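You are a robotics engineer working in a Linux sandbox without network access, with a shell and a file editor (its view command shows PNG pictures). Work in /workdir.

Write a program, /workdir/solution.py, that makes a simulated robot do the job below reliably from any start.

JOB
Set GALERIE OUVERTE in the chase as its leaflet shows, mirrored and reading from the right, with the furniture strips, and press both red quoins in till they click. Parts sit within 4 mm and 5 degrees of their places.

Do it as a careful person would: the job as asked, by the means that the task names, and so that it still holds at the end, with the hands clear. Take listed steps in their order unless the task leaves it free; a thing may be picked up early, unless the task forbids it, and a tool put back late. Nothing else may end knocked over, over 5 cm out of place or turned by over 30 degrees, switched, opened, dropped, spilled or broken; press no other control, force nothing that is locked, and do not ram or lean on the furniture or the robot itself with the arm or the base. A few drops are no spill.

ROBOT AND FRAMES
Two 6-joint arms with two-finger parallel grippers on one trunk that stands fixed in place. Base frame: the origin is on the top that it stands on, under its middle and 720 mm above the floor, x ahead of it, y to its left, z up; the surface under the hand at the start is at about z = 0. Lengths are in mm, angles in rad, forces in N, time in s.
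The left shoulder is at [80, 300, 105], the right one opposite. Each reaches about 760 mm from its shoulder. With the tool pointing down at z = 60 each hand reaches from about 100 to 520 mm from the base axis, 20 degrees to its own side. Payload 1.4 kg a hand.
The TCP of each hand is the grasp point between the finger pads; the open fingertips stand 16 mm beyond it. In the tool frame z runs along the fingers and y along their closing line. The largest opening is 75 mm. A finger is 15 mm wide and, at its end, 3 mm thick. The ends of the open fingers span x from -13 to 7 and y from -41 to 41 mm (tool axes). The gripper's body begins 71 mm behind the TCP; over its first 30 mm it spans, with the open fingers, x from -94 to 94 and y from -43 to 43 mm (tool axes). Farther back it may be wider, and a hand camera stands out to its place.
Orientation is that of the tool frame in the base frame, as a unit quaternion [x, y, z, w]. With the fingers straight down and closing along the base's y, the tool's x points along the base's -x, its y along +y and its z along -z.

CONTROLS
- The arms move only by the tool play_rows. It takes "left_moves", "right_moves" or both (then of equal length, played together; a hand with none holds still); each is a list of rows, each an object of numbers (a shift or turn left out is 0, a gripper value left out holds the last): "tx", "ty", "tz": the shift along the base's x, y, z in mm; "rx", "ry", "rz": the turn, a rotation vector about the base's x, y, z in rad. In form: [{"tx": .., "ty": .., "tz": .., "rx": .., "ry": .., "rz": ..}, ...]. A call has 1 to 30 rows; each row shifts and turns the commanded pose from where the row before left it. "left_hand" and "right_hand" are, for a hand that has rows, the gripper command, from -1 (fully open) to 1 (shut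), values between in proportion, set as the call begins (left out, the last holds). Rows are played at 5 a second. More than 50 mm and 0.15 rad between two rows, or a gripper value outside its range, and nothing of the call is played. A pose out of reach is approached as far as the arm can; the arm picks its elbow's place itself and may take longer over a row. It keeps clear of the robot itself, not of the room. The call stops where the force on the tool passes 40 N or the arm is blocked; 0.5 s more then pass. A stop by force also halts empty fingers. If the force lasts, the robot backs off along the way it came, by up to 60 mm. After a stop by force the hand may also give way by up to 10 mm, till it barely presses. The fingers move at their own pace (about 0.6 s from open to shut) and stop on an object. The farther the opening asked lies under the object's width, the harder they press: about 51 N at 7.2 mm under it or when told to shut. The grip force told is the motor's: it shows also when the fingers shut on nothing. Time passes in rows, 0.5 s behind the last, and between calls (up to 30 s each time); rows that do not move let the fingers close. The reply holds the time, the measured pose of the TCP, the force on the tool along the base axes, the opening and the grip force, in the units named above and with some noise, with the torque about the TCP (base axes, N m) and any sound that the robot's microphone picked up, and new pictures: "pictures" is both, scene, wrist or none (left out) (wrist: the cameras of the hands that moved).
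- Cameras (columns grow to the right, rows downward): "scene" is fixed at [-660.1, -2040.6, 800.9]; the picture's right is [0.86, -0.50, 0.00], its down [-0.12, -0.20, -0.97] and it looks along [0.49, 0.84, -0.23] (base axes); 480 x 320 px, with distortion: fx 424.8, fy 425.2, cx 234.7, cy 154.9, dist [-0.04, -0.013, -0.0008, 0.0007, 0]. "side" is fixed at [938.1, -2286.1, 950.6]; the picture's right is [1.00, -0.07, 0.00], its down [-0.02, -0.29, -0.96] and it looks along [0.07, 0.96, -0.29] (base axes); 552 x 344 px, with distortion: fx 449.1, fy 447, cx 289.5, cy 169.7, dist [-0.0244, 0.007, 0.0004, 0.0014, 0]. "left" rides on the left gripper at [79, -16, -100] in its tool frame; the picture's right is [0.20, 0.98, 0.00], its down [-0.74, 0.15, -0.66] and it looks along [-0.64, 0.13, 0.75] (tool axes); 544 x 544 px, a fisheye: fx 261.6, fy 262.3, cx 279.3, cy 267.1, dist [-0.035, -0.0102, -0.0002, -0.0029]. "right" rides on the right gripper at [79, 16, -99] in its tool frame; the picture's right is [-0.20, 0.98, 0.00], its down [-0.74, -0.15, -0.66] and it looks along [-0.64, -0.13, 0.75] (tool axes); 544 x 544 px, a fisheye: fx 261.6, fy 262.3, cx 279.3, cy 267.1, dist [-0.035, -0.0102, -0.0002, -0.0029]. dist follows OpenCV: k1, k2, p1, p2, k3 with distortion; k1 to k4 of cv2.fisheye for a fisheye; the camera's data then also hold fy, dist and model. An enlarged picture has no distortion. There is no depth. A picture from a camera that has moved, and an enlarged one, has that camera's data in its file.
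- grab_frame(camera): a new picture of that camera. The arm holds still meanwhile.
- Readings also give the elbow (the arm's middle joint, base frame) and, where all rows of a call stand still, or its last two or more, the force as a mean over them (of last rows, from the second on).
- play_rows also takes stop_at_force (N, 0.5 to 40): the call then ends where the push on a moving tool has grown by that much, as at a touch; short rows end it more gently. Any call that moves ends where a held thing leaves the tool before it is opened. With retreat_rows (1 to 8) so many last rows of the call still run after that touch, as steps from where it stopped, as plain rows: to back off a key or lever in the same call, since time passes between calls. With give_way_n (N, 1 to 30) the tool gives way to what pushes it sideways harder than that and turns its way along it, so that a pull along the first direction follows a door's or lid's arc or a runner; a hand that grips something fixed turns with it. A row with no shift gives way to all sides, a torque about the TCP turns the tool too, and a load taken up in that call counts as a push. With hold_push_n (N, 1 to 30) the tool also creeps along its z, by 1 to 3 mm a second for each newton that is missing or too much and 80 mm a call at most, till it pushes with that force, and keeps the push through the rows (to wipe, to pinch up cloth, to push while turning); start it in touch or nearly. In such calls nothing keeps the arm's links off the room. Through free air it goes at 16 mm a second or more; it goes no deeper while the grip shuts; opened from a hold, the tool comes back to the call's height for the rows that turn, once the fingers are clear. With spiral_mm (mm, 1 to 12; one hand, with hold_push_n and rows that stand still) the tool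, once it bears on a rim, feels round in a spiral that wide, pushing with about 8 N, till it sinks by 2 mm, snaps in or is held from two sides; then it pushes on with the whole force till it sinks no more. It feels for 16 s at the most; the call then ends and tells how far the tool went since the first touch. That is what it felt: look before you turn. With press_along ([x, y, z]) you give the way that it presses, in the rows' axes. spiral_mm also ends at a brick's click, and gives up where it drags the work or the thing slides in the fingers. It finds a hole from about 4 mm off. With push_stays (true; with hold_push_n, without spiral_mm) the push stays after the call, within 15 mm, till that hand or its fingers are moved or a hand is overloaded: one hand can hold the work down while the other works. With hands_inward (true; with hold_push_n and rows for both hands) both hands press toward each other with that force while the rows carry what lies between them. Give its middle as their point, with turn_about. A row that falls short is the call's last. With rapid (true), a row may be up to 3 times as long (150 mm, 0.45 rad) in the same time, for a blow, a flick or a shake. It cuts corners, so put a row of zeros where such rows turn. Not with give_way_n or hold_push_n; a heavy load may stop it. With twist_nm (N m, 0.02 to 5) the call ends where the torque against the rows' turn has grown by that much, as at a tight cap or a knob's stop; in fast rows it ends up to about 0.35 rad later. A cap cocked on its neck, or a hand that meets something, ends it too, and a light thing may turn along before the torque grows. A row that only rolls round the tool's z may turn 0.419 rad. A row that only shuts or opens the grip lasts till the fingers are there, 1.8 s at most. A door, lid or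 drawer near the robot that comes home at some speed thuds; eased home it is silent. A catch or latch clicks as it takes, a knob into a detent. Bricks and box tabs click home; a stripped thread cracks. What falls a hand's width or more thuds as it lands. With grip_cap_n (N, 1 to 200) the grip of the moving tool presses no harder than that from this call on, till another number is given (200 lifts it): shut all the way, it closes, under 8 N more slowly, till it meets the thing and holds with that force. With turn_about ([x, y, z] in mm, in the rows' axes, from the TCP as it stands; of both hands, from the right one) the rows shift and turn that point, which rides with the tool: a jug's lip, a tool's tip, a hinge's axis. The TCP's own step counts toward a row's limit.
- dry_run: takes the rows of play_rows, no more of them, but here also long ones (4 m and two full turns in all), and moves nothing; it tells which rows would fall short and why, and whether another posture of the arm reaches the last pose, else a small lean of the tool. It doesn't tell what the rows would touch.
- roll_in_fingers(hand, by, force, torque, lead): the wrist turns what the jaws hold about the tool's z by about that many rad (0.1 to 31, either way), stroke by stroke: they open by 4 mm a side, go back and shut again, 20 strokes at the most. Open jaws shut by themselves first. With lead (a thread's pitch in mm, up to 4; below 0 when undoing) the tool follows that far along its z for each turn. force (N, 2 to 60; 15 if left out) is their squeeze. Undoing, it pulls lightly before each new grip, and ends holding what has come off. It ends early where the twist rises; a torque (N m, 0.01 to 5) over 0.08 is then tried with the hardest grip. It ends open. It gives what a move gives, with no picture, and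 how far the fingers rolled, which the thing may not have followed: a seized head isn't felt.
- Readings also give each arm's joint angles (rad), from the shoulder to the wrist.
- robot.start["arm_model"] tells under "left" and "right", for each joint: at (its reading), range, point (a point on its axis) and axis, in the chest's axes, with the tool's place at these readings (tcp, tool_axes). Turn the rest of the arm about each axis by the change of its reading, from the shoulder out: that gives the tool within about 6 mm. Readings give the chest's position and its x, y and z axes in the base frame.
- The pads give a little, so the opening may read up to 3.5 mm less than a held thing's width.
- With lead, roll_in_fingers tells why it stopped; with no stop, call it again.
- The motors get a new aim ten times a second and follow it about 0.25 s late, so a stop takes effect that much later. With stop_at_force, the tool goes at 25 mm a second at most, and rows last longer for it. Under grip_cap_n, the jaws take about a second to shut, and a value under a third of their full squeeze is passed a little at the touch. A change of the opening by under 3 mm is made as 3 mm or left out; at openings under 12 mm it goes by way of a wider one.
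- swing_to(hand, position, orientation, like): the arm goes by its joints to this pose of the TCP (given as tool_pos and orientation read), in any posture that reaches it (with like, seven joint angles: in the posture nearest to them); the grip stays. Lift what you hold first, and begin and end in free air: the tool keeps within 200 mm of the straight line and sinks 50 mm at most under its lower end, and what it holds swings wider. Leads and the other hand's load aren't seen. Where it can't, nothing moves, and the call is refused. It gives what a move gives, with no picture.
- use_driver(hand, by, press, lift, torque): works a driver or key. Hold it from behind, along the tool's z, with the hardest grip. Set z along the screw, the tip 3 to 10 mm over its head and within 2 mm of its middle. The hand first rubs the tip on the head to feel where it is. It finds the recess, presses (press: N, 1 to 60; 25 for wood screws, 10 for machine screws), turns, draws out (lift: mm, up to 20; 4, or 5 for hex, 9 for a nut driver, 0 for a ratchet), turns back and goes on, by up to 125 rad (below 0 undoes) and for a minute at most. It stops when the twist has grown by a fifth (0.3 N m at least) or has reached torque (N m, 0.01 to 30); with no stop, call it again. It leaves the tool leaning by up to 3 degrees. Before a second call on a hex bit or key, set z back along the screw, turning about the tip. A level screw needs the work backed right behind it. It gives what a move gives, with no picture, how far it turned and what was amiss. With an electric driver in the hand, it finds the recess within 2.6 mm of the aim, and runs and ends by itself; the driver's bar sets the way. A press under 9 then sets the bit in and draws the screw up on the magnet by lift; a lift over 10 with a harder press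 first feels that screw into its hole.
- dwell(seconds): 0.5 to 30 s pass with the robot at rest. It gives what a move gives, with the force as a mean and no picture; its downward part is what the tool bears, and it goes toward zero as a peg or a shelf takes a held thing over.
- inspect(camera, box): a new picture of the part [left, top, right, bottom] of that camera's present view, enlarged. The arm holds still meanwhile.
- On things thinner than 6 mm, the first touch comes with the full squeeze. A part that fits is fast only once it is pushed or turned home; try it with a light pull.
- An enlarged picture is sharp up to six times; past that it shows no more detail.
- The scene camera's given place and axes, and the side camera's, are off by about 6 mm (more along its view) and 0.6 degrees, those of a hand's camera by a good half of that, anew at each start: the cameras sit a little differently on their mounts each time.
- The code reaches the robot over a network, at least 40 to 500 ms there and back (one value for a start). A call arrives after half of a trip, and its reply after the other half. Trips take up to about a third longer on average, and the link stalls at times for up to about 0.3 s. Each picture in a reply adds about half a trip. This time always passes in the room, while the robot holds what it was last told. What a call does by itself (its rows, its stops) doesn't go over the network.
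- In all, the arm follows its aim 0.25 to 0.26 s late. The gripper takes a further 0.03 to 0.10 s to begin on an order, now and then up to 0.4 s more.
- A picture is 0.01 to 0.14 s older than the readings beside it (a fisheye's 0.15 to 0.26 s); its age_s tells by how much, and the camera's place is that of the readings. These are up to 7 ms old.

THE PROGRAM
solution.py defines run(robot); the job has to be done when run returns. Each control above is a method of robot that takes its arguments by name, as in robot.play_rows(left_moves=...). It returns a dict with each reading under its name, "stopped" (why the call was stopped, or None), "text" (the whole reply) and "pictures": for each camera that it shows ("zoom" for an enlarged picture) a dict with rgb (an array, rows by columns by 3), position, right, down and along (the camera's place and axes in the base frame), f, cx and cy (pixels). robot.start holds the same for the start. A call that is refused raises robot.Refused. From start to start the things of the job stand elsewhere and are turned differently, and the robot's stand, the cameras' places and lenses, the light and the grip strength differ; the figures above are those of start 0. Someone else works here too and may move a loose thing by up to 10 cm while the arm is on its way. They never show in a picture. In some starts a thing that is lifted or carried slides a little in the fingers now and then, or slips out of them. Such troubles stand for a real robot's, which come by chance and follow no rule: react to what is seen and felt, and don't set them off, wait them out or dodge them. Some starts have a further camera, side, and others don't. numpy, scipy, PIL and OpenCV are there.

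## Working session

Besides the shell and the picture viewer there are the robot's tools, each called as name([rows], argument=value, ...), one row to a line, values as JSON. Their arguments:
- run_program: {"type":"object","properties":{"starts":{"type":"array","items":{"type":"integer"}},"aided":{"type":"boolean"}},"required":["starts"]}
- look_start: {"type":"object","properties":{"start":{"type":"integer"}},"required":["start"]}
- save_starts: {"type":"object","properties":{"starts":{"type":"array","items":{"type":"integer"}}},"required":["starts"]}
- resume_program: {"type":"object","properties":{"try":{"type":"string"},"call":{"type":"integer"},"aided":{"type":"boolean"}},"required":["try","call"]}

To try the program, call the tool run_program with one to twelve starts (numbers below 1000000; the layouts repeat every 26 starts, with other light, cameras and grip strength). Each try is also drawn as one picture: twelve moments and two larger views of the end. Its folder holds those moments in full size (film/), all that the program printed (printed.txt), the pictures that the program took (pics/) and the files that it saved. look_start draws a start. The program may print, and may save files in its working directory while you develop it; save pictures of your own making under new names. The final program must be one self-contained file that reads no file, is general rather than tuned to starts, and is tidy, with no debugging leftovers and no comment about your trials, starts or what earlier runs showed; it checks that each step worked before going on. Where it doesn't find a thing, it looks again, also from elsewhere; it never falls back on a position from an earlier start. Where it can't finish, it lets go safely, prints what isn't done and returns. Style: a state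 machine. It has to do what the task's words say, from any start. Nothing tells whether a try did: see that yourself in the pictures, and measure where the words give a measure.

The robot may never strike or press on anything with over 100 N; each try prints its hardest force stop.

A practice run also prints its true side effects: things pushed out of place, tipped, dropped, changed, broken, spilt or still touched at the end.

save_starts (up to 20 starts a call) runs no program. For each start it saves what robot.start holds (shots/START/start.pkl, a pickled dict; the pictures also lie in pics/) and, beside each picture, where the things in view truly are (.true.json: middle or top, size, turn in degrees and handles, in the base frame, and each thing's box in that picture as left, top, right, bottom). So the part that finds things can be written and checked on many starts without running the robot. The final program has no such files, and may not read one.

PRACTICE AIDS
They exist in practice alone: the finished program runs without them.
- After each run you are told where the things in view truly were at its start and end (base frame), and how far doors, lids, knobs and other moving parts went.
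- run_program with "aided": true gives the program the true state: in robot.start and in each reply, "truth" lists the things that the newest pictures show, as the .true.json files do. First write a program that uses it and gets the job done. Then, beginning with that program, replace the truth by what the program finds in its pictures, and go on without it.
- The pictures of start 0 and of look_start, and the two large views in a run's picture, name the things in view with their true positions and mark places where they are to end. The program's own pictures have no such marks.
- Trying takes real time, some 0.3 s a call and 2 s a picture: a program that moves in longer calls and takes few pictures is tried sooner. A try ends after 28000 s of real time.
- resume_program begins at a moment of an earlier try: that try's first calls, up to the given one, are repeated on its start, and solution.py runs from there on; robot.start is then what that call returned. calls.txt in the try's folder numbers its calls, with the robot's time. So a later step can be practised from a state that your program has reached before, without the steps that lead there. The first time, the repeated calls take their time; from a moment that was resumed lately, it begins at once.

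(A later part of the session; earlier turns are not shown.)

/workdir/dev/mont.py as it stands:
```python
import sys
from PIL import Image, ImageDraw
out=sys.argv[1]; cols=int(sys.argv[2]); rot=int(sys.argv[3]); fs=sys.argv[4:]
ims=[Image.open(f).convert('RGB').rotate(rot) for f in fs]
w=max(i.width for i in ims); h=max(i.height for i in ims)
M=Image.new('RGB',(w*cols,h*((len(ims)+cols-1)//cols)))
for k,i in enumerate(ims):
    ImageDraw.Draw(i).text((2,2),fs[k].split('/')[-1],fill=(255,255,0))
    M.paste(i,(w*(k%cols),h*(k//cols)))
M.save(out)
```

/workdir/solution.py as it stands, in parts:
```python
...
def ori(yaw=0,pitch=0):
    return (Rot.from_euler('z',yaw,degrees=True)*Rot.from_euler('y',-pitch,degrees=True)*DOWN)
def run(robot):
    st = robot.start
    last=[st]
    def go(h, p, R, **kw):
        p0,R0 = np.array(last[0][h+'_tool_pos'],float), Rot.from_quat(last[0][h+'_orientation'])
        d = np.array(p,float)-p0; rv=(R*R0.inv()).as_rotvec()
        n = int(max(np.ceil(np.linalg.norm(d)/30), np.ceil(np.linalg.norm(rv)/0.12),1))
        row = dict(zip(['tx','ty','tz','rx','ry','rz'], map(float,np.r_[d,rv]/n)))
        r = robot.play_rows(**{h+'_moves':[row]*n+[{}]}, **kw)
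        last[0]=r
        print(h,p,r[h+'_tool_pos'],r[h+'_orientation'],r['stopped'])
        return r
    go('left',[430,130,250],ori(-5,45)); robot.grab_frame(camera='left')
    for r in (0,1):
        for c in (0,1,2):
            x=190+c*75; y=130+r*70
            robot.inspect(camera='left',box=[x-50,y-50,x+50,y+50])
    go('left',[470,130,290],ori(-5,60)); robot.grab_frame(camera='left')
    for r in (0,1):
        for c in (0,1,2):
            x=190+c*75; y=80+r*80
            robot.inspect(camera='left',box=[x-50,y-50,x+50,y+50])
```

```bash
cd /workdir; ls runs/006_start0/pics/*.png | grep -v 000_ ; python3 dev/mont.py /tmp/m.png 3 180 $(ls runs/006_start0/pics/*zoom.png | head -6 | tac); python3 dev/mont.py /tmp/m2.png 3 180 $(ls runs/006_start0/pics/*zoom.png | tail -6|tac)
```

```text
runs/006_start0/pics/002_left.png
runs/006_start0/pics/003_zoom.png
runs/006_start0/pics/004_zoom.png
runs/006_start0/pics/005_zoom.png
runs/006_start0/pics/006_zoom.png
runs/006_start0/pics/007_zoom.png
runs/006_start0/pics/008_zoom.png
runs/006_start0/pics/010_left.png
runs/006_start0/pics/012_zoom.png
runs/006_start0/pics/013_zoom.png
runs/006_start0/pics/014_zoom.png
runs/006_start0/pics/015_zoom.png
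runs/006_start0/pics/016_zoom.png
runs/006_start0/pics/017_zoom.png
```

View /tmp/m.png

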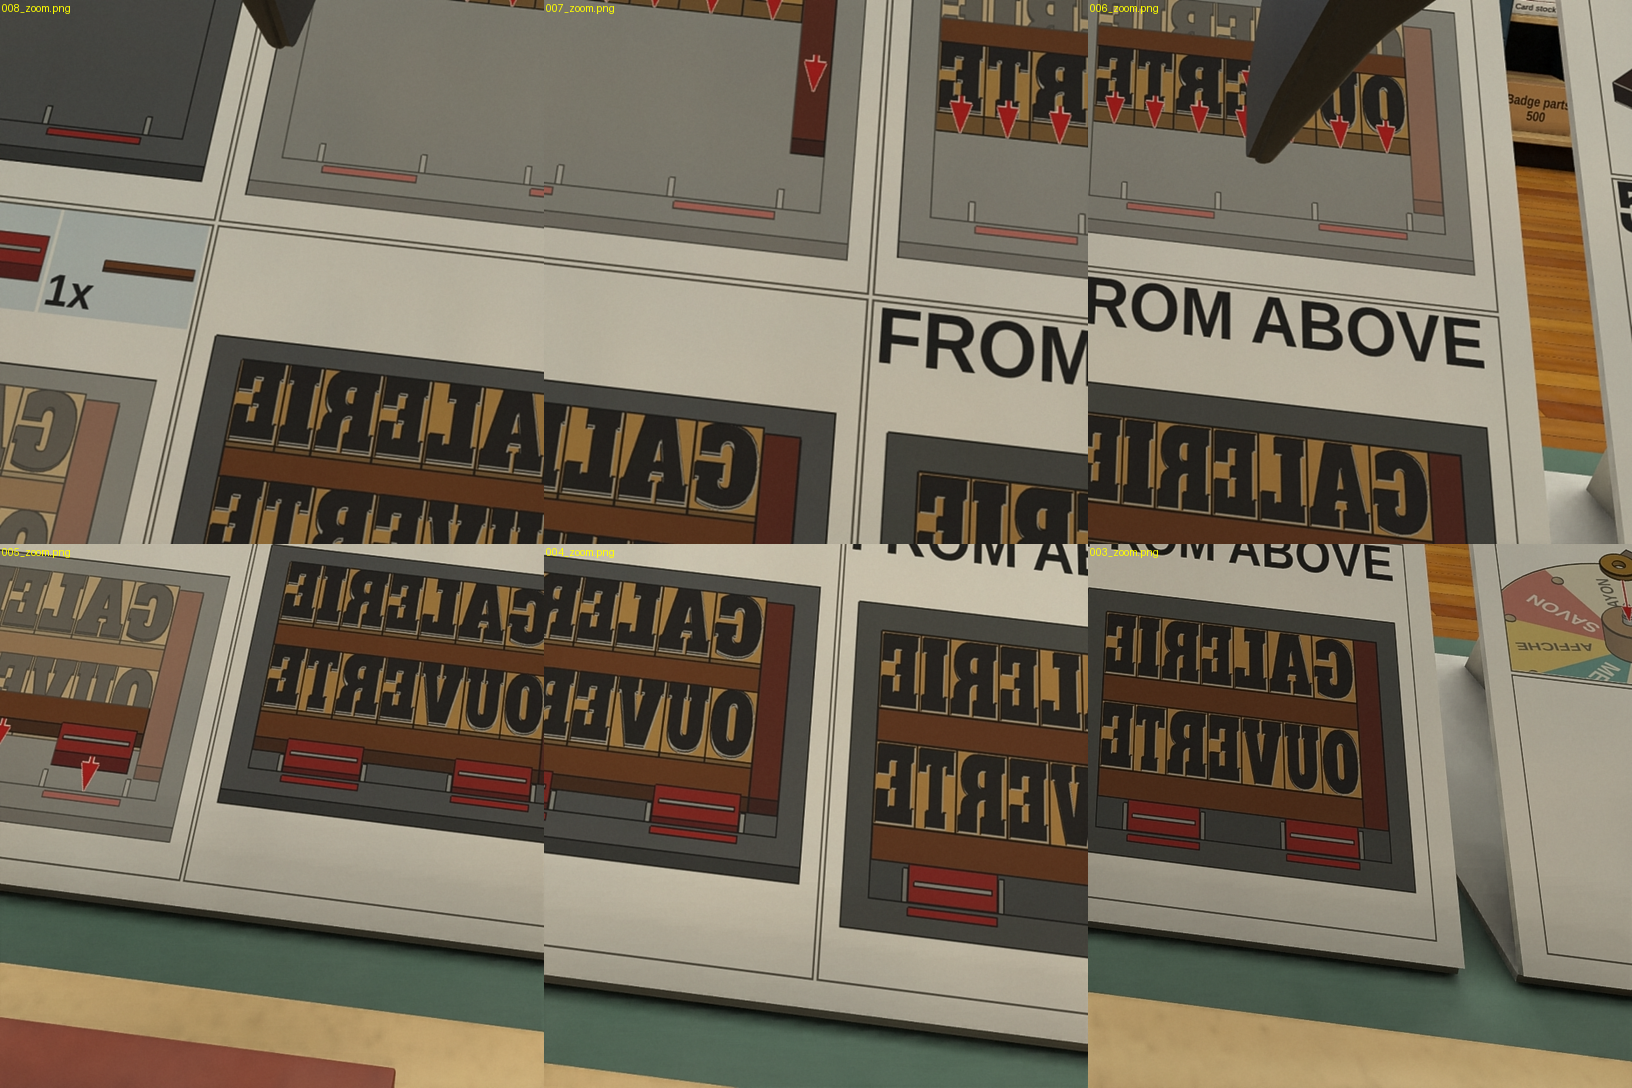

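View /tmp/m2.png

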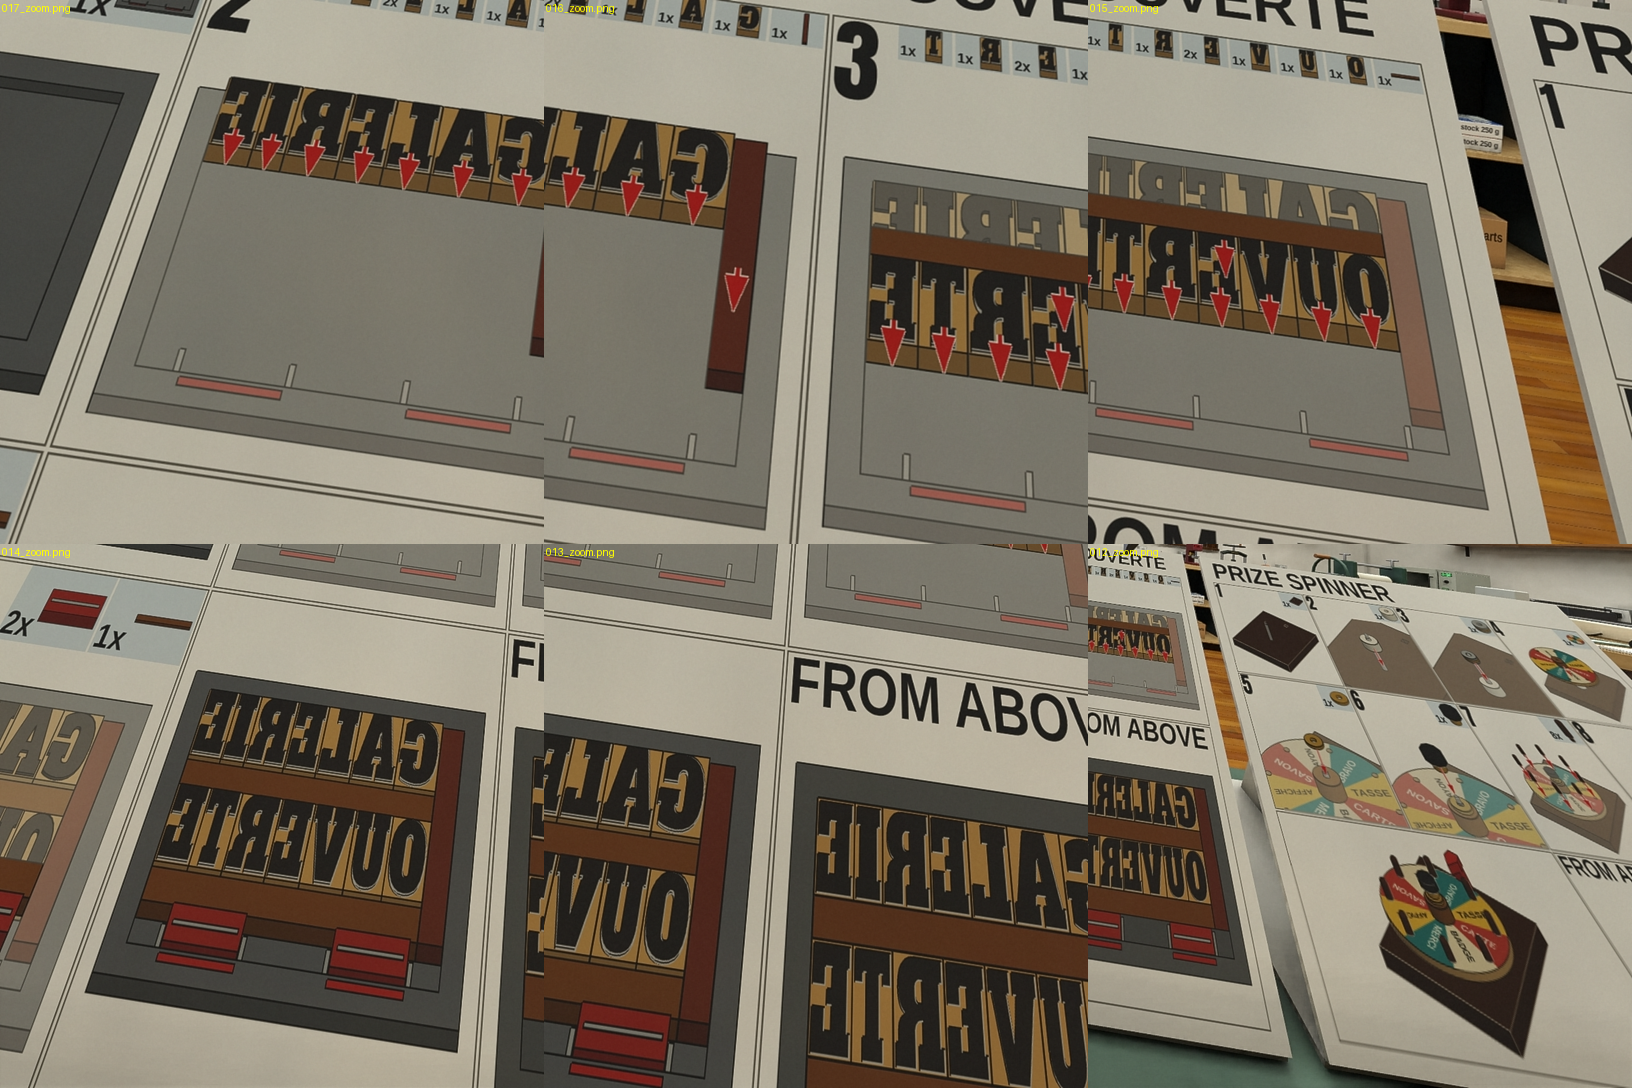

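```bash
cd /workdir; python3 - <<'EOF'
s=open('/workdir/solution.py').read()
i=s.index("    go('left',[430,130,250]")
s=s[:i]+'''    go('left',[470,40,250],ori(-5,45)); robot.grab_frame(camera='left')
    robot.inspect(camera='left',box=[195,55,325,185])
    robot.inspect(camera='left',box=[210,70,310,170])
    robot.inspect(camera='left',box=[210,100,310,200])
    go('left',[400,290,130],ori(0,0))
    go('right',[330,-114,130],ori(0,0)); robot.grab_frame(camera='right')
    for b in ([120,20,420,260],[130,60,220,150],[310,30,400,120],[160,170,250,260],[330,150,420,240],[230,20,320,110]):
        robot.inspect(camera='right',box=b)
    go('right',[310,-114,100],ori(90,0)); robot.grab_frame(camera='right')
    robot.inspect(camera='right',box=[120,20,420,260])
    go('right',[310,-114,70],ori(90,0),right_hand=1); robot.grab_frame(camera='right')
    robot.inspect(camera='right',box=[220,170,340,290])
'''
open('/workdir/solution.py','w').write(s)
EOF
```

```text
(no output)
```

run_program(starts=[0])

```text
start 0: the program ran to its end; ended at 15 s after 20 calls; force stops 0; side effects: none; picture: runs/007_start0/film.png
truly, at the start (base frame, mm): iron chase middle [288.0, -114.0, 20.0], turned -90.0 degrees; letter g block middle [229.0, -344.0, 24.0], turned -93.0 degrees; letter a block middle [307.0, 251.0, 24.0], turned -90.0 degrees; letter l block middle [309.0, -344.0, 24.0], turned -87.0 degrees; letter e block middle [389.0, -344.0, 24.0], turned -91.0 degrees; letter r block middle [227.0, 251.0, 24.0], turned -88.0 degrees; letter i block middle [229.0, -404.0, 24.0], turned -92.0 degrees; letter e block middle [387.0, 316.0, 24.0], turned -89.0 degrees; long furniture strip middle [423.0, 96.0, 20.0], turned -90.0 degrees; letter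 o block middle [308.0, -284.0, 24.0], turned -92.0 degrees; letter u block middle [387.0, 251.0, 24.0], turned -89.0 degrees; letter v block middle [227.0, 316.0, 24.0], turned -93.0 degrees; letter e block middle [307.0, 316.0, 24.0], turned -90.0 degrees; letter r block middle [388.0, -284.0, 24.0], turned -87.0 degrees; letter t block middle [228.0, -284.0, 24.0], turned -91.0 degrees; letter e block middle [309.0, -404.0, 24.0], turned -88.0 degrees
truly, at the end (base frame, mm): iron chase middle [288.0, -114.0, 20.0], turned -90.0 degrees; letter g block middle [229.0, -344.0, 24.0], turned -93.0 degrees; letter l block middle [309.0, -344.0, 24.0], turned -87.0 degrees; letter e block middle [389.0, -344.0, 24.0], turned -91.0 degrees; letter r block middle [227.0, 251.0, 24.0], turned -88.0 degrees; letter i block middle [229.0, -404.0, 24.0], turned -92.0 degrees; letter e block middle [387.0, 316.0, 24.0], turned -89.0 degrees; long furniture strip middle [423.0, 96.0, 20.0], turned -90.0 degrees; letter o block middle [308.0, -284.0, 24.0], turned -92.0 degrees; letter u block middle [387.0, 251.0, 24.0], turned -89.0 degrees; letter v block middle [227.0, 316.0, 24.0], turned -93.0 degrees; letter r block middle [388.0, -284.0, 24.0], turned -87.0 degrees; letter t block middle [228.0, -284.0, 24.0], turned -91.0 degrees; letter e block middle [309.0, -404.0, 24.0], turned -88.0 degrees; long furniture strip middle [423.0, -134.0, 20.0], turned -90.0 degrees; short furniture strip middle [473.0, 216.0, 20.0], turned -90.0 degrees
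left [470, 40, 250] [469.9, 38.6, 250.5] [0.041, 0.923, -0.018, 0.382] None
left [400, 290, 130] [401.9, 291.8, 130.3] [-0.002, 1.0, 0.003, 0.002] None
right [330, -114, 130] [332.2, -113.5, 129.9] [0.001, 1.0, 0.003, 0.002] None
right [310, -114, 100] [308.2, -115.5, 99.7] [-0.706, 0.708, -0.004, 0.0] None
right [310, -114, 70] [309.3, -114.7, 74.7] [0.708, -0.706, 0.001, -0.004] None
```

```bash
cd /workdir; python3 dev/mont.py /tmp/m.png 3 180 $(ls runs/007_start0/pics/*.png | grep -v 000_ | head -6); python3 dev/mont.py /tmp/m2.png 3 180 $(ls runs/007_start0/pics/*.png | grep -v 000_| tail -9)
```

```text
(no output)
```

View /tmp/m.png

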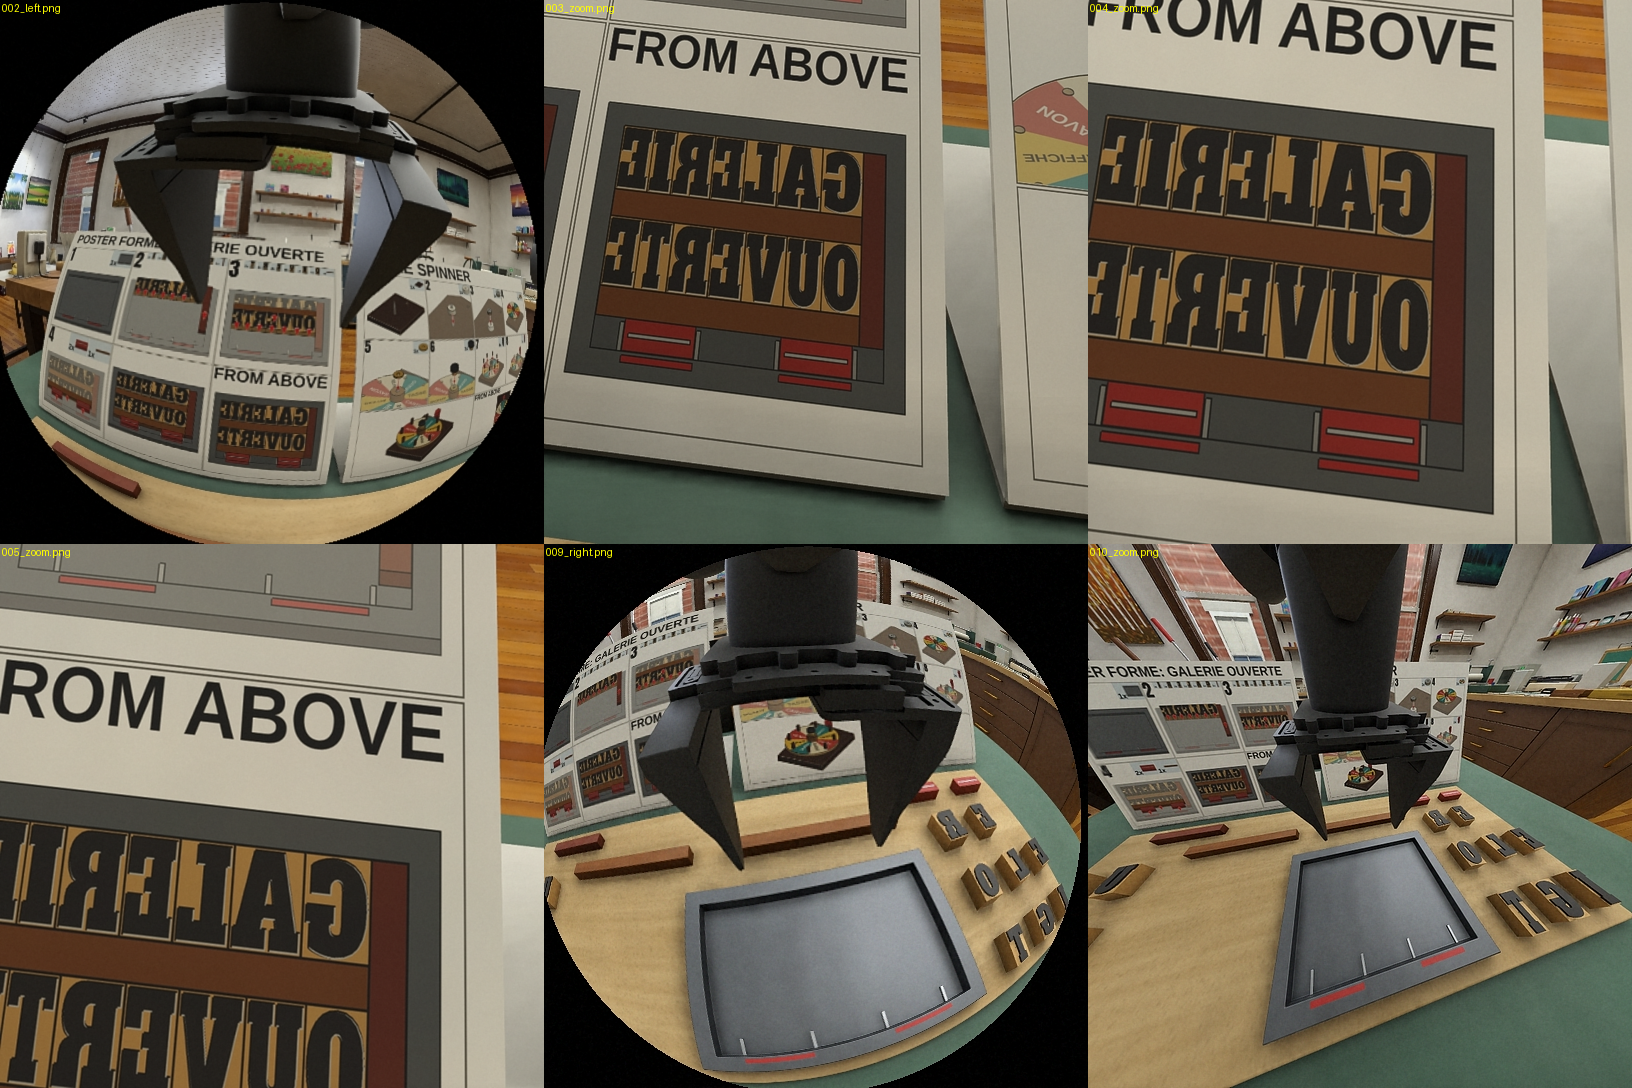

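View /tmp/m2.png

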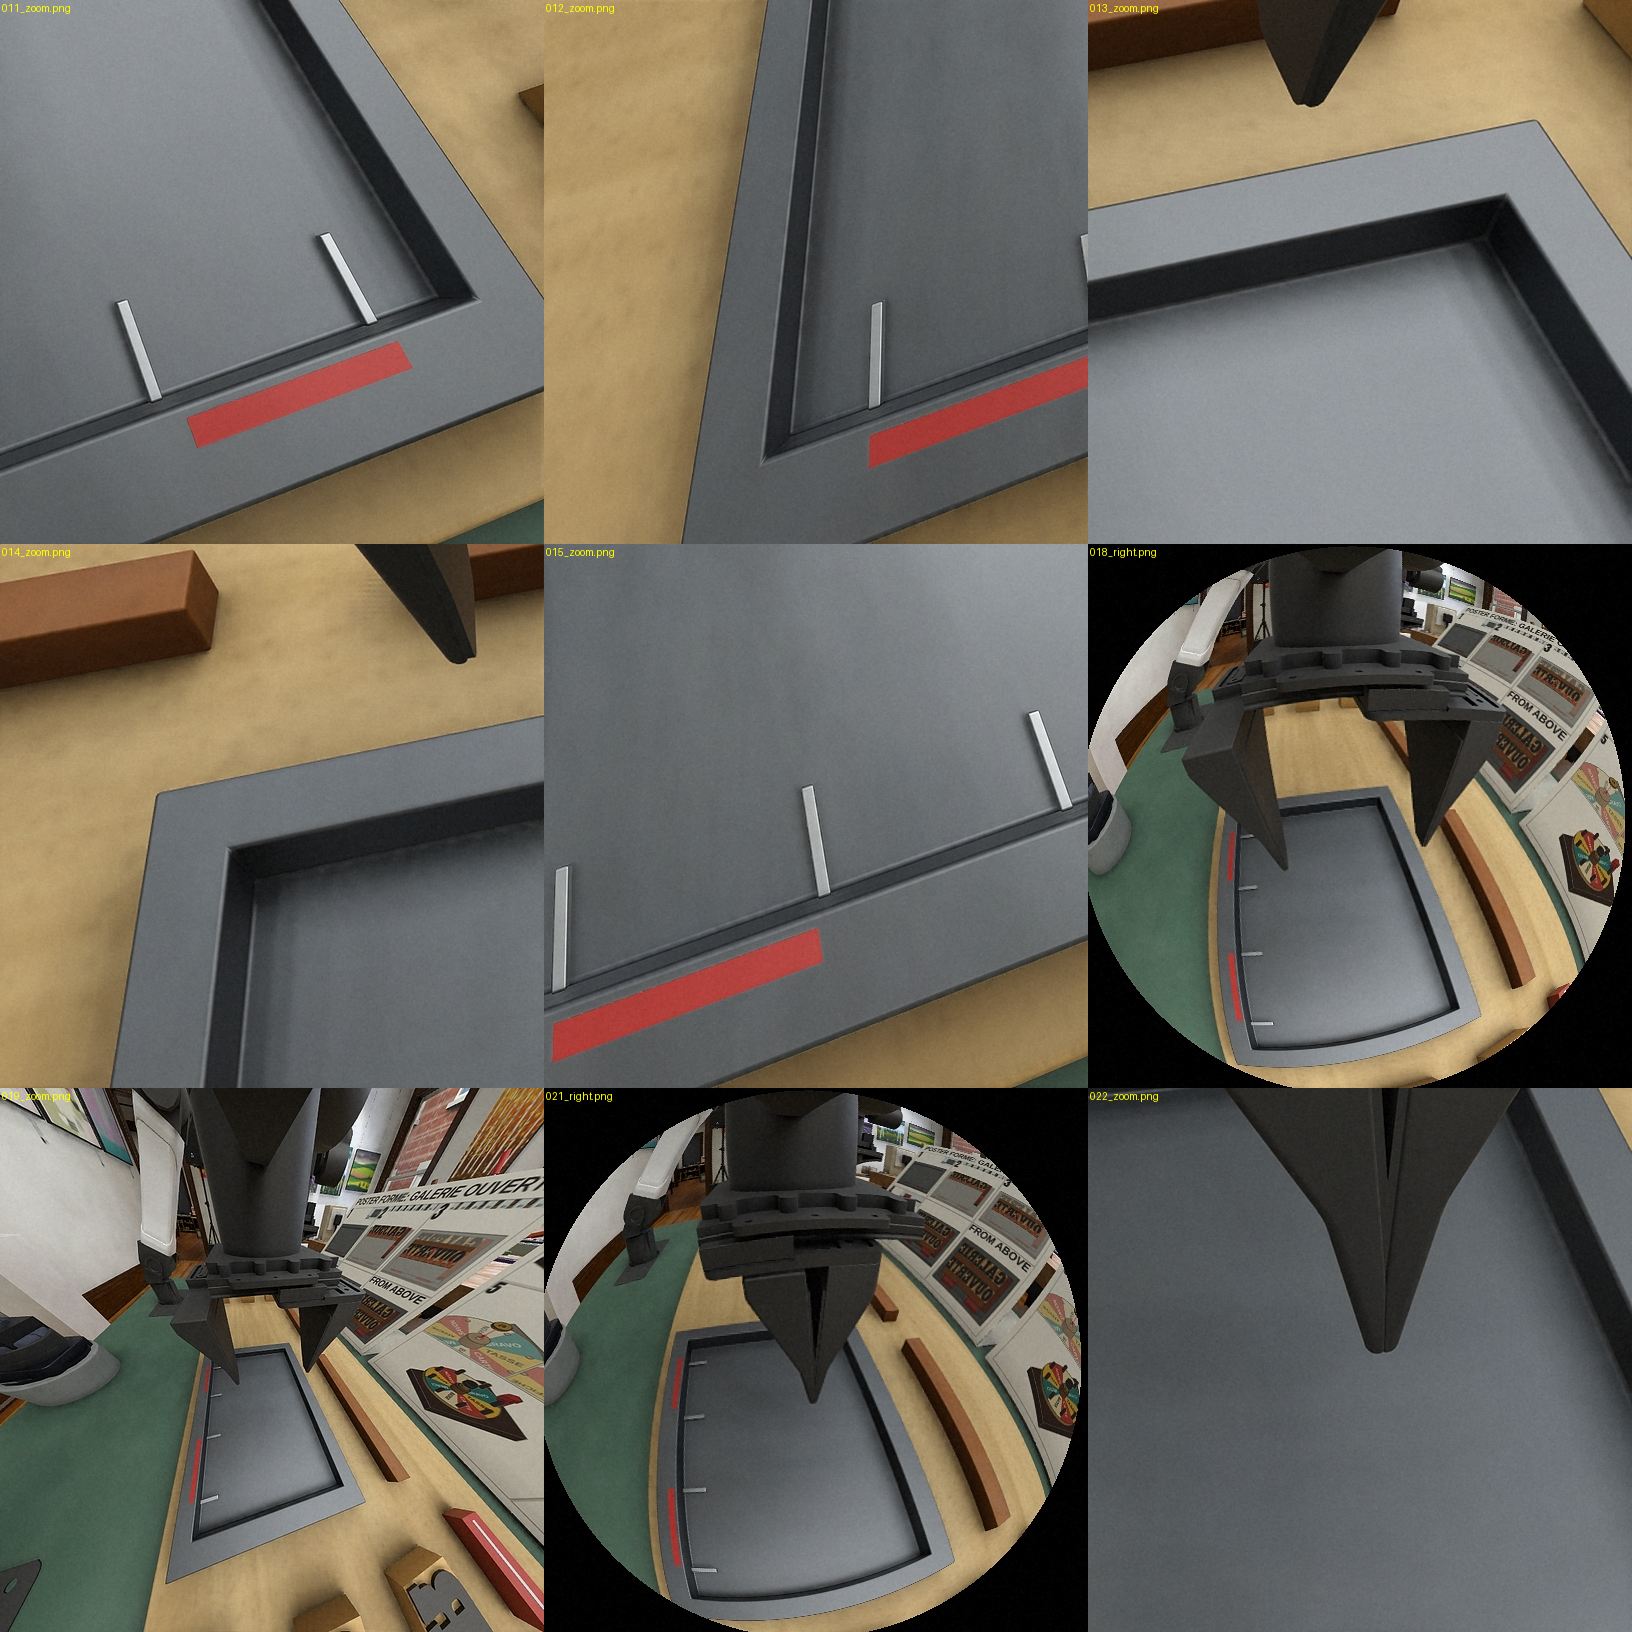

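```bash
cd /workdir; cat > /tmp/r.py <<'EOF'
import cv2, numpy as np
from scipy.ndimage import map_coordinates
im=cv2.imread('runs/007_start0/pics/003_zoom.png')[::-1,::-1].copy()
g=im.mean(2)
C=np.array([[609-544,101],[906-544,135],[905-544,414],[565-544,372]],float)
lines=[]
for i in range(4):
    a,b=C[i],C[(i+1)%4]; d=(b-a)/np.linalg.norm(b-a); n=np.array([-d[1],d[0]])
    pts=[]
    for t in np.linspace(.05,.95,60):
        p=a+t*(b-a); s=np.arange(-5,5.01,.1)
        v=map_coordinates(g,[p[1]+s*n[1],p[0]+s*n[0]],order=3)
        k=np.argmin(np.gradient(v)); pts.append(p+(s[k]+0.5)*n)
    pts=np.array(pts); m=pts.mean(0); dd=np.linalg.svd(pts-m)[2][0]
    lines.append(np.cross([*m,1],[*(m+dd),1]))
Q=[]
for i in range(4):
    x=np.cross(lines[i-1],lines[i]); Q.append(x[:2]/x[2])
print(Q)
S=6; M=5
H=cv2.getPerspectiveTransform(np.float32(Q),np.float32([[M,M],[234+M,M],[234+M,168+M],[M,168+M]])*S)
out=cv2.warpPerspective(im,H,((234+2*M)*S,(168+2*M)*S),flags=cv2.INTER_CUBIC)
cv2.imwrite('dev/above.png',out)
o=out.astype(float).mean(2)
from scipy.signal import find_peaks
def dark(v,sig=25):
    from scipy.ndimage import gaussian_filter1d as gf
    d=gf(v,2,order=2); k,_=find_peaks(d,height=0.12); return [(round(i/S-M,1)) for i in k]
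for y in (15.5,16,54,55,65,74.5,75.5,113,114,122,140,150,158): print('y',y,dark(o[int((y+M)*S)-2:int((y+M)*S)+3].mean(0)))
for x in (20,60,110,170,212,226): print('x',x,dark(o[:,int((x+M)*S)-6:int((x+M)*S)+7].mean(1)))
EOF
python3 /tmp/r.py
```

```text
[array([ 64.49428419, 101.19399348]), array([361.12943451, 134.76096966]), array([360.86697955, 414.51155667]), array([ 19.52394988, 371.47033406])]
y 15.5 [np.float64(-2.3), np.float64(0.2), np.float64(2.5), np.float64(4.2), np.float64(15.3), np.float64(17.7), np.float64(20.5), np.float64(28.2), np.float64(34.7), np.float64(39.5), np.float64(41.3), np.float64(43.5), np.float64(46.0), np.float64(48.3), np.float64(53.0), np.float64(55.3), np.float64(57.3), np.float64(59.5), np.float64(60.3), np.float64(62.3), np.float64(64.8), np.float64(69.5), np.float64(76.3), np.float64(81.0), np.float64(85.0), np.float64(86.8), np.float64(89.2), np.float64(97.7), np.float64(99.2), np.float64(101.5), np.float64(103.5), np.float64(108.8), np.float64(111.7), np.float64(113.3), np.float64(115.7), np.float64(126.3), np.float64(131.3), np.float64(137.3), np.float64(139.8), np.float64(144.8), np.float64(147.5), np.float64(149.7), np.float64(152.0), np.float64(154.3), np.float64(156.2), np.float64(158.5), np.float64(161.3), np.float64(163.0), np.float64(170.5), np.float64(172.3), np.float64(174.7), np.float64(179.3), np.float64(184.0), np.float64(186.0), np.float64(197.3), np.float64(201.7), np.float64(204.0), np.float64(215.7), np.float64(219.0), np.float64(221.0), np.float64(233.8), np.float64(236.3)]
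y 16 [np.float64(-2.3), np.float64(0.3), np.float64(2.5), np.float64(12.8), np.float64(15.2), np.float64(17.7), np.float64(20.0), np.float64(23.3), np.float64(25.2), np.float64(28.3), np.float64(32.0), np.float64(33.3), np.float64(37.3), np.float64(39.5), np.float64(41.5), np.float64(43.5), np.float64(46.2), np.float64(46.8), np.float64(48.0), np.float64(50.8), np.float64(51.5), np.float64(52.8), np.float64(55.3), np.float64(57.3), np.float64(59.5), np.float64(64.2), np.float64(67.2), np.float64(69.5), np.float64(74.8), np.float64(79.3), np.float64(80.2), np.float64(83.5), np.float64(85.0), np.float64(87.0), np.float64(89.2), np.float64(93.2), np.float64(94.3), np.float64(97.5), np.float64(99.0), np.float64(101.7), np.float64(102.8), np.float64(107.3), np.float64(111.7), np.float64(113.3), np.float64(115.7), np.float64(121.2), np.float64(126.3), np.float64(129.7), np.float64(131.0), np.float64(135.0), np.float64(137.3), np.float64(139.8), np.float64(143.7), np.float64(145.0), np.float64(147.7), np.float64(148.7), np.float64(149.5), np.float64(152.2), np.float64(154.2), np.float64(157.2), np.float64(160.7), np.float64(163.0), np.float64(166.3), np.float64(168.2), np.float64(170.5), np.float64(172.3), np.float64(174.7), np.float64(176.8), np.float64(179.3), np.float64(181.7), np.float64(184.0), np.float64(186.0), np.float64(188.0), np.float64(193.3), np.float64(201.8), np.float64(204.0), np.float64(219.0), np.float64(221.2), np.float64(230.8), np.float64(233.8), np.float64(236.3)]
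y 54 [np.float64(-2.0), np.float64(0.2), np.float64(2.2), np.float64(3.5), np.float64(12.7), np.float64(15.0), np.float64(17.0), np.float64(24.8), np.float64(29.5), np.float64(37.0), np.float64(39.5), np.float64(41.2), np.float64(54.8), np.float64(57.0), np.float64(59.0), np.float64(69.0), np.float64(71.8), np.float64(73.8), np.float64(84.8), np.float64(86.8), np.float64(89.0), np.float64(102.5), np.float64(109.2), np.float64(111.2), np.float64(113.3), np.float64(115.5), np.float64(134.8), np.float64(137.2), np.float64(139.0), np.float64(148.7), np.float64(150.7), np.float64(153.0), np.float64(156.0), np.float64(165.8), np.float64(168.0), np.float64(170.5), np.float64(174.2), np.float64(177.3), np.float64(191.5), np.float64(192.7), np.float64(195.5), np.float64(199.5), np.float64(201.8), np.float64(207.2), np.float64(213.8), np.float64(216.5), np.float64(219.0), np.float64(221.3), np.float64(230.2), np.float64(233.8), np.float64(236.3)]
y 55 [np.float64(-1.8), np.float64(0.2), np.float64(2.3), np.float64(12.8), np.float64(15.2), np.float64(16.8), np.float64(37.2), np.float64(39.3), np.float64(41.3), np.float64(53.2), np.float64(54.8), np.float64(57.2), np.float64(58.8), np.float64(61.7), np.float64(69.0), np.float64(71.8), np.float64(78.3), np.float64(80.0), np.float64(84.7), np.float64(86.8), np.float64(88.5), np.float64(109.3), np.float64(111.2), np.float64(113.3), np.float64(115.5), np.float64(134.8), np.float64(137.0), np.float64(139.0), np.float64(150.5), np.float64(153.0), np.float64(155.8), np.float64(157.8), np.float64(165.2), np.float64(168.0), np.float64(170.5), np.float64(172.8), np.float64(175.5), np.float64(176.5), np.float64(181.0), np.float64(183.2), np.float64(188.3), np.float64(190.2), np.float64(194.2), np.float64(199.5), np.float64(201.8), np.float64(207.0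), np.float64(216.7), np.float64(219.0), np.float64(233.8), np.float64(236.3)]
y 65 [np.float64(-2.2), np.float64(0.3), np.float64(2.0), np.float64(6.5), np.float64(13.0), np.float64(15.2), np.float64(47.5), np.float64(114.3), np.float64(124.0), np.float64(189.7), np.float64(195.5), np.float64(199.8), np.float64(201.7), np.float64(203.8), np.float64(214.0), np.float64(219.0), np.float64(220.8), np.float64(231.5), np.float64(233.8), np.float64(236.3)]
y 74.5 [np.float64(-2.0), np.float64(0.2), np.float64(2.3), np.float64(13.2), np.float64(15.2), np.float64(20.2), np.float64(29.2), np.float64(35.3), np.float64(45.2), np.float64(59.2), np.float64(64.3), np.float64(80.0), np.float64(96.7), np.float64(107.7), np.float64(131.5), np.float64(142.7), np.float64(148.3), np.float64(160.3), np.float64(201.7), np.float64(218.8), np.float64(221.0), np.float64(231.7), np.float64(233.8), np.float64(236.3)]
y 75.5 [np.float64(-2.2), np.float64(0.2), np.float64(12.8), np.float64(15.2), np.float64(17.7), np.float64(20.3), np.float64(24.2), np.float64(28.5), np.float64(32.8), np.float64(37.7), np.float64(39.3), np.float64(41.7), np.float64(43.8), np.float64(45.5), np.float64(49.8), np.float64(54.2), np.float64(56.7), np.float64(58.3), np.float64(60.8), np.float64(62.8), np.float64(64.8), np.float64(66.5), np.float64(69.3), np.float64(75.2), np.float64(79.3), np.float64(82.2), np.float64(82.7), np.float64(83.8), np.float64(88.0), np.float64(90.7), np.float64(92.5), np.float64(94.7), np.float64(96.7), np.float64(100.5), np.float64(105.0), np.float64(109.2), np.float64(112.5), np.float64(113.7), np.float64(116.8), np.float64(119.2), np.float64(121.7), np.float64(126.0), np.float64(130.2), np.float64(132.7), np.float64(134.7), np.float64(138.5), np.float64(142.8), np.float64(145.0), np.float64(147.2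), np.float64(149.5), np.float64(151.2), np.float64(155.5), np.float64(159.3), np.float64(161.5), np.float64(163.8), np.float64(168.3), np.float64(172.0), np.float64(173.8), np.float64(176.2), np.float64(180.0), np.float64(183.2), np.float64(188.5), np.float64(193.7), np.float64(197.5), np.float64(199.5), np.float64(201.8), np.float64(204.0), np.float64(218.8), np.float64(221.0), np.float64(230.3), np.float64(233.8), np.float64(236.3)]
y 113 [np.float64(-3.5), np.float64(-2.2), np.float64(0.3), np.float64(15.0), np.float64(17.2), np.float64(37.2), np.float64(39.5), np.float64(41.3), np.float64(43.2), np.float64(45.5), np.float64(48.3), np.float64(54.0), np.float64(56.2), np.float64(58.0), np.float64(60.5), np.float64(62.7), np.float64(64.3), np.float64(74.5), np.float64(77.3), np.float64(90.2), np.float64(92.5), np.float64(94.2), np.float64(114.5), np.float64(116.8), np.float64(119.2), np.float64(123.2), np.float64(125.7), np.float64(127.2), np.float64(137.7), np.float64(139.7), np.float64(144.8), np.float64(147.0), np.float64(149.3), np.float64(150.5), np.float64(152.8), np.float64(155.0), np.float64(167.0), np.float64(169.3), np.float64(171.8), np.float64(173.7), np.float64(176.0), np.float64(177.7), np.float64(179.5), np.float64(181.7), np.float64(184.3), np.float64(189.3), np.float64(194.7), np.float64(197.2), np.float64(199.7), np.float64(201.7), np.float64(209.8), np.float64(216.8), np.float64(219.0), np.float64(228.3), np.float64(231.7), np.float64(233.8), np.float64(236.0)]
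y 114 [np.float64(-2.0), np.float64(0.3), np.float64(2.2), np.float64(12.8), np.float64(15.0), np.float64(16.8), np.float64(37.3), np.float64(39.5), np.float64(41.5), np.float64(43.2), np.float64(45.5), np.float64(49.8), np.float64(56.0), np.float64(58.0), np.float64(60.7), np.float64(62.8), np.float64(64.5), np.float64(74.5), np.float64(77.3), np.float64(90.3), np.float64(92.5), np.float64(94.2), np.float64(110.2), np.float64(112.7), np.float64(114.5), np.float64(116.8), np.float64(118.8), np.float64(123.3), np.float64(125.8), np.float64(128.7), np.float64(135.2), np.float64(137.3), np.float64(139.5), np.float64(144.8), np.float64(147.0), np.float64(149.3), np.float64(151.3), np.float64(153.7), np.float64(156.0), np.float64(165.5), np.float64(168.3), np.float64(172.0), np.float64(173.7), np.float64(176.0), np.float64(178.5), np.float64(180.7), np.float64(183.7), np.float64(187.3), np.float64(189.3), np.float64(192.8), np.float64(196.2), np.float64(199.8), np.float64(201.7), np.float64(203.8), np.float64(216.8), np.float64(218.8), np.float64(221.2), np.float64(231.7), np.float64(233.8), np.float64(236.2)]
y 122 [np.float64(-2.0), np.float64(0.2), np.float64(2.3), np.float64(11.3), np.float64(15.2), np.float64(17.5), np.float64(25.2), np.float64(35.2), np.float64(41.8), np.float64(44.3), np.float64(54.3), np.float64(73.5), np.float64(89.3), np.float64(97.7), np.float64(111.5), np.float64(157.8), np.float64(164.0), np.float64(190.8), np.float64(197.3), np.float64(199.2), np.float64(201.7), np.float64(215.2), np.float64(218.8), np.float64(221.0), np.float64(222.8), np.float64(231.8), np.float64(233.8), np.float64(235.8)]
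y 140 [np.float64(-2.2), np.float64(0.2), np.float64(2.3), np.float64(13.0), np.float64(15.0), np.float64(31.3), np.float64(33.5), np.float64(36.8), np.float64(85.0), np.float64(87.3), np.float64(90.8), np.float64(92.5), np.float64(107.7), np.float64(111.3), np.float64(139.8), np.float64(141.3), np.float64(143.3), np.float64(146.5), np.float64(148.7), np.float64(154.8), np.float64(192.5), np.float64(195.0), np.float64(197.2), np.float64(200.7), np.float64(202.3), np.float64(206.3), np.float64(218.8), np.float64(221.0), np.float64(231.8), np.float64(233.8), np.float64(235.7)]
y 150 [np.float64(-2.3), np.float64(0.2), np.float64(2.3), np.float64(5.7), np.float64(13.2), np.float64(15.0), np.float64(17.2), np.float64(19.8), np.float64(29.2), np.float64(31.5), np.float64(33.3), np.float64(36.8), np.float64(39.2), np.float64(50.8), np.float64(69.3), np.float64(85.0), np.float64(87.3), np.float64(90.7), np.float64(127.2), np.float64(131.2), np.float64(139.5), np.float64(141.3), np.float64(143.2), np.float64(146.5), np.float64(148.8), np.float64(197.3), np.float64(200.5), np.float64(202.7), np.float64(215.0), np.float64(219.0), np.float64(221.2), np.float64(231.8), np.float64(233.8), np.float64(235.7)]
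y 158 [np.float64(-2.0), np.float64(0.3), np.float64(2.2), np.float64(35.2), np.float64(37.0), np.float64(39.0), np.float64(51.2), np.float64(61.8), np.float64(87.0), np.float64(89.2), np.float64(109.2), np.float64(111.7), np.float64(123.0), np.float64(127.0), np.float64(133.3), np.float64(144.8), np.float64(147.0), np.float64(148.7), np.float64(164.8), np.float64(171.8), np.float64(182.0), np.float64(189.7), np.float64(197.0), np.float64(221.2), np.float64(227.2), np.float64(231.8), np.float64(233.8), np.float64(235.7)]
x 20 [np.float64(-2.0), np.float64(0.2), np.float64(2.3), np.float64(13.2), np.float64(15.0), np.float64(17.0), np.float64(31.2), np.float64(33.0), np.float64(34.7), np.float64(37.8), np.float64(40.2), np.float64(55.5), np.float64(57.7), np.float64(60.0), np.float64(74.7), np.float64(76.5), np.float64(80.8), np.float64(90.7), np.float64(92.8), np.float64(97.8), np.float64(99.7), np.float64(104.2), np.float64(108.3), np.float64(115.2), np.float64(117.3), np.float64(119.3), np.float64(132.7), np.float64(134.5), np.float64(136.2), np.float64(151.2), np.float64(153.0), np.float64(154.7), np.float64(158.3), np.float64(162.0), np.float64(164.2), np.float64(166.2), np.float64(167.8), np.float64(169.7)]
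x 60 [np.float64(-2.0), np.float64(0.2), np.float64(2.2), np.float64(15.2), np.float64(17.2), np.float64(22.7), np.float64(24.7), np.float64(26.7), np.float64(30.2), np.float64(31.0), np.float64(41.3), np.float64(44.3), np.float64(48.2), np.float64(55.5), np.float64(57.7), np.float64(59.8), np.float64(66.0), np.float64(72.8), np.float64(74.7), np.float64(76.3), np.float64(79.3), np.float64(82.5), np.float64(85.8), np.float64(87.8), np.float64(89.7), np.float64(112.0), np.float64(115.5), np.float64(117.3), np.float64(119.3), np.float64(121.2), np.float64(132.8), np.float64(134.5), np.float64(142.5), np.float64(144.8), np.float64(150.7), np.float64(152.8), np.float64(154.8), np.float64(156.7), np.float64(157.2), np.float64(159.0), np.float64(160.7), np.float64(164.7), np.float64(167.8), np.float64(169.7)]
x 110 [np.float64(-2.0), np.float64(0.2), np.float64(2.2), np.float64(13.0), np.float64(15.2), np.float64(16.8), np.float64(18.5), np.float64(24.2), np.float64(26.0), np.float64(31.7), np.float64(39.3), np.float64(46.2), np.float64(48.0), np.float64(49.8), np.float64(55.5), np.float64(57.7), np.float64(72.8), np.float64(74.8), np.float64(76.5), np.float64(115.2), np.float64(117.3), np.float64(119.3), np.float64(127.5), np.float64(134.5), np.float64(140.0), np.float64(151.3), np.float64(153.0), np.float64(157.0), np.float64(167.8), np.float64(169.7), np.float64(171.8)]
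x 170 [np.float64(-2.0), np.float64(0.2), np.float64(2.0), np.float64(13.2), np.float64(15.2), np.float64(17.2), np.float64(27.0), np.float64(43.0), np.float64(45.8), np.float64(48.0), np.float64(49.7), np.float64(55.7), np.float64(57.7), np.float64(59.8), np.float64(74.7), np.float64(76.5), np.float64(84.2), np.float64(96.5), np.float64(102.5), np.float64(105.0), np.float64(106.7), np.float64(109.8), np.float64(113.7), np.float64(115.5), np.float64(117.3), np.float64(119.3), np.float64(132.7), np.float64(134.5), np.float64(139.5), np.float64(142.5), np.float64(145.0), np.float64(146.5), np.float64(150.8), np.float64(152.8), np.float64(155.0), np.float64(157.0), np.float64(159.0), np.float64(167.8), np.float64(169.7)]
x 212 [np.float64(-2.0), np.float64(0.2), np.float64(2.0), np.float64(13.2), np.float64(15.2), np.float64(21.5), np.float64(70.3), np.float64(86.3), np.float64(88.2), np.float64(108.3), np.float64(132.7), np.float64(134.3), np.float64(136.2), np.float64(149.8), np.float64(151.2), np.float64(153.0), np.float64(154.8), np.float64(161.2), np.float64(167.8), np.float64(169.7)]
x 226 [np.float64(-2.0), np.float64(0.2), np.float64(2.0), np.float64(47.7), np.float64(52.0), np.float64(58.3), np.float64(98.2), np.float64(110.0), np.float64(166.2), np.float64(167.8), np.float64(169.8)]
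```

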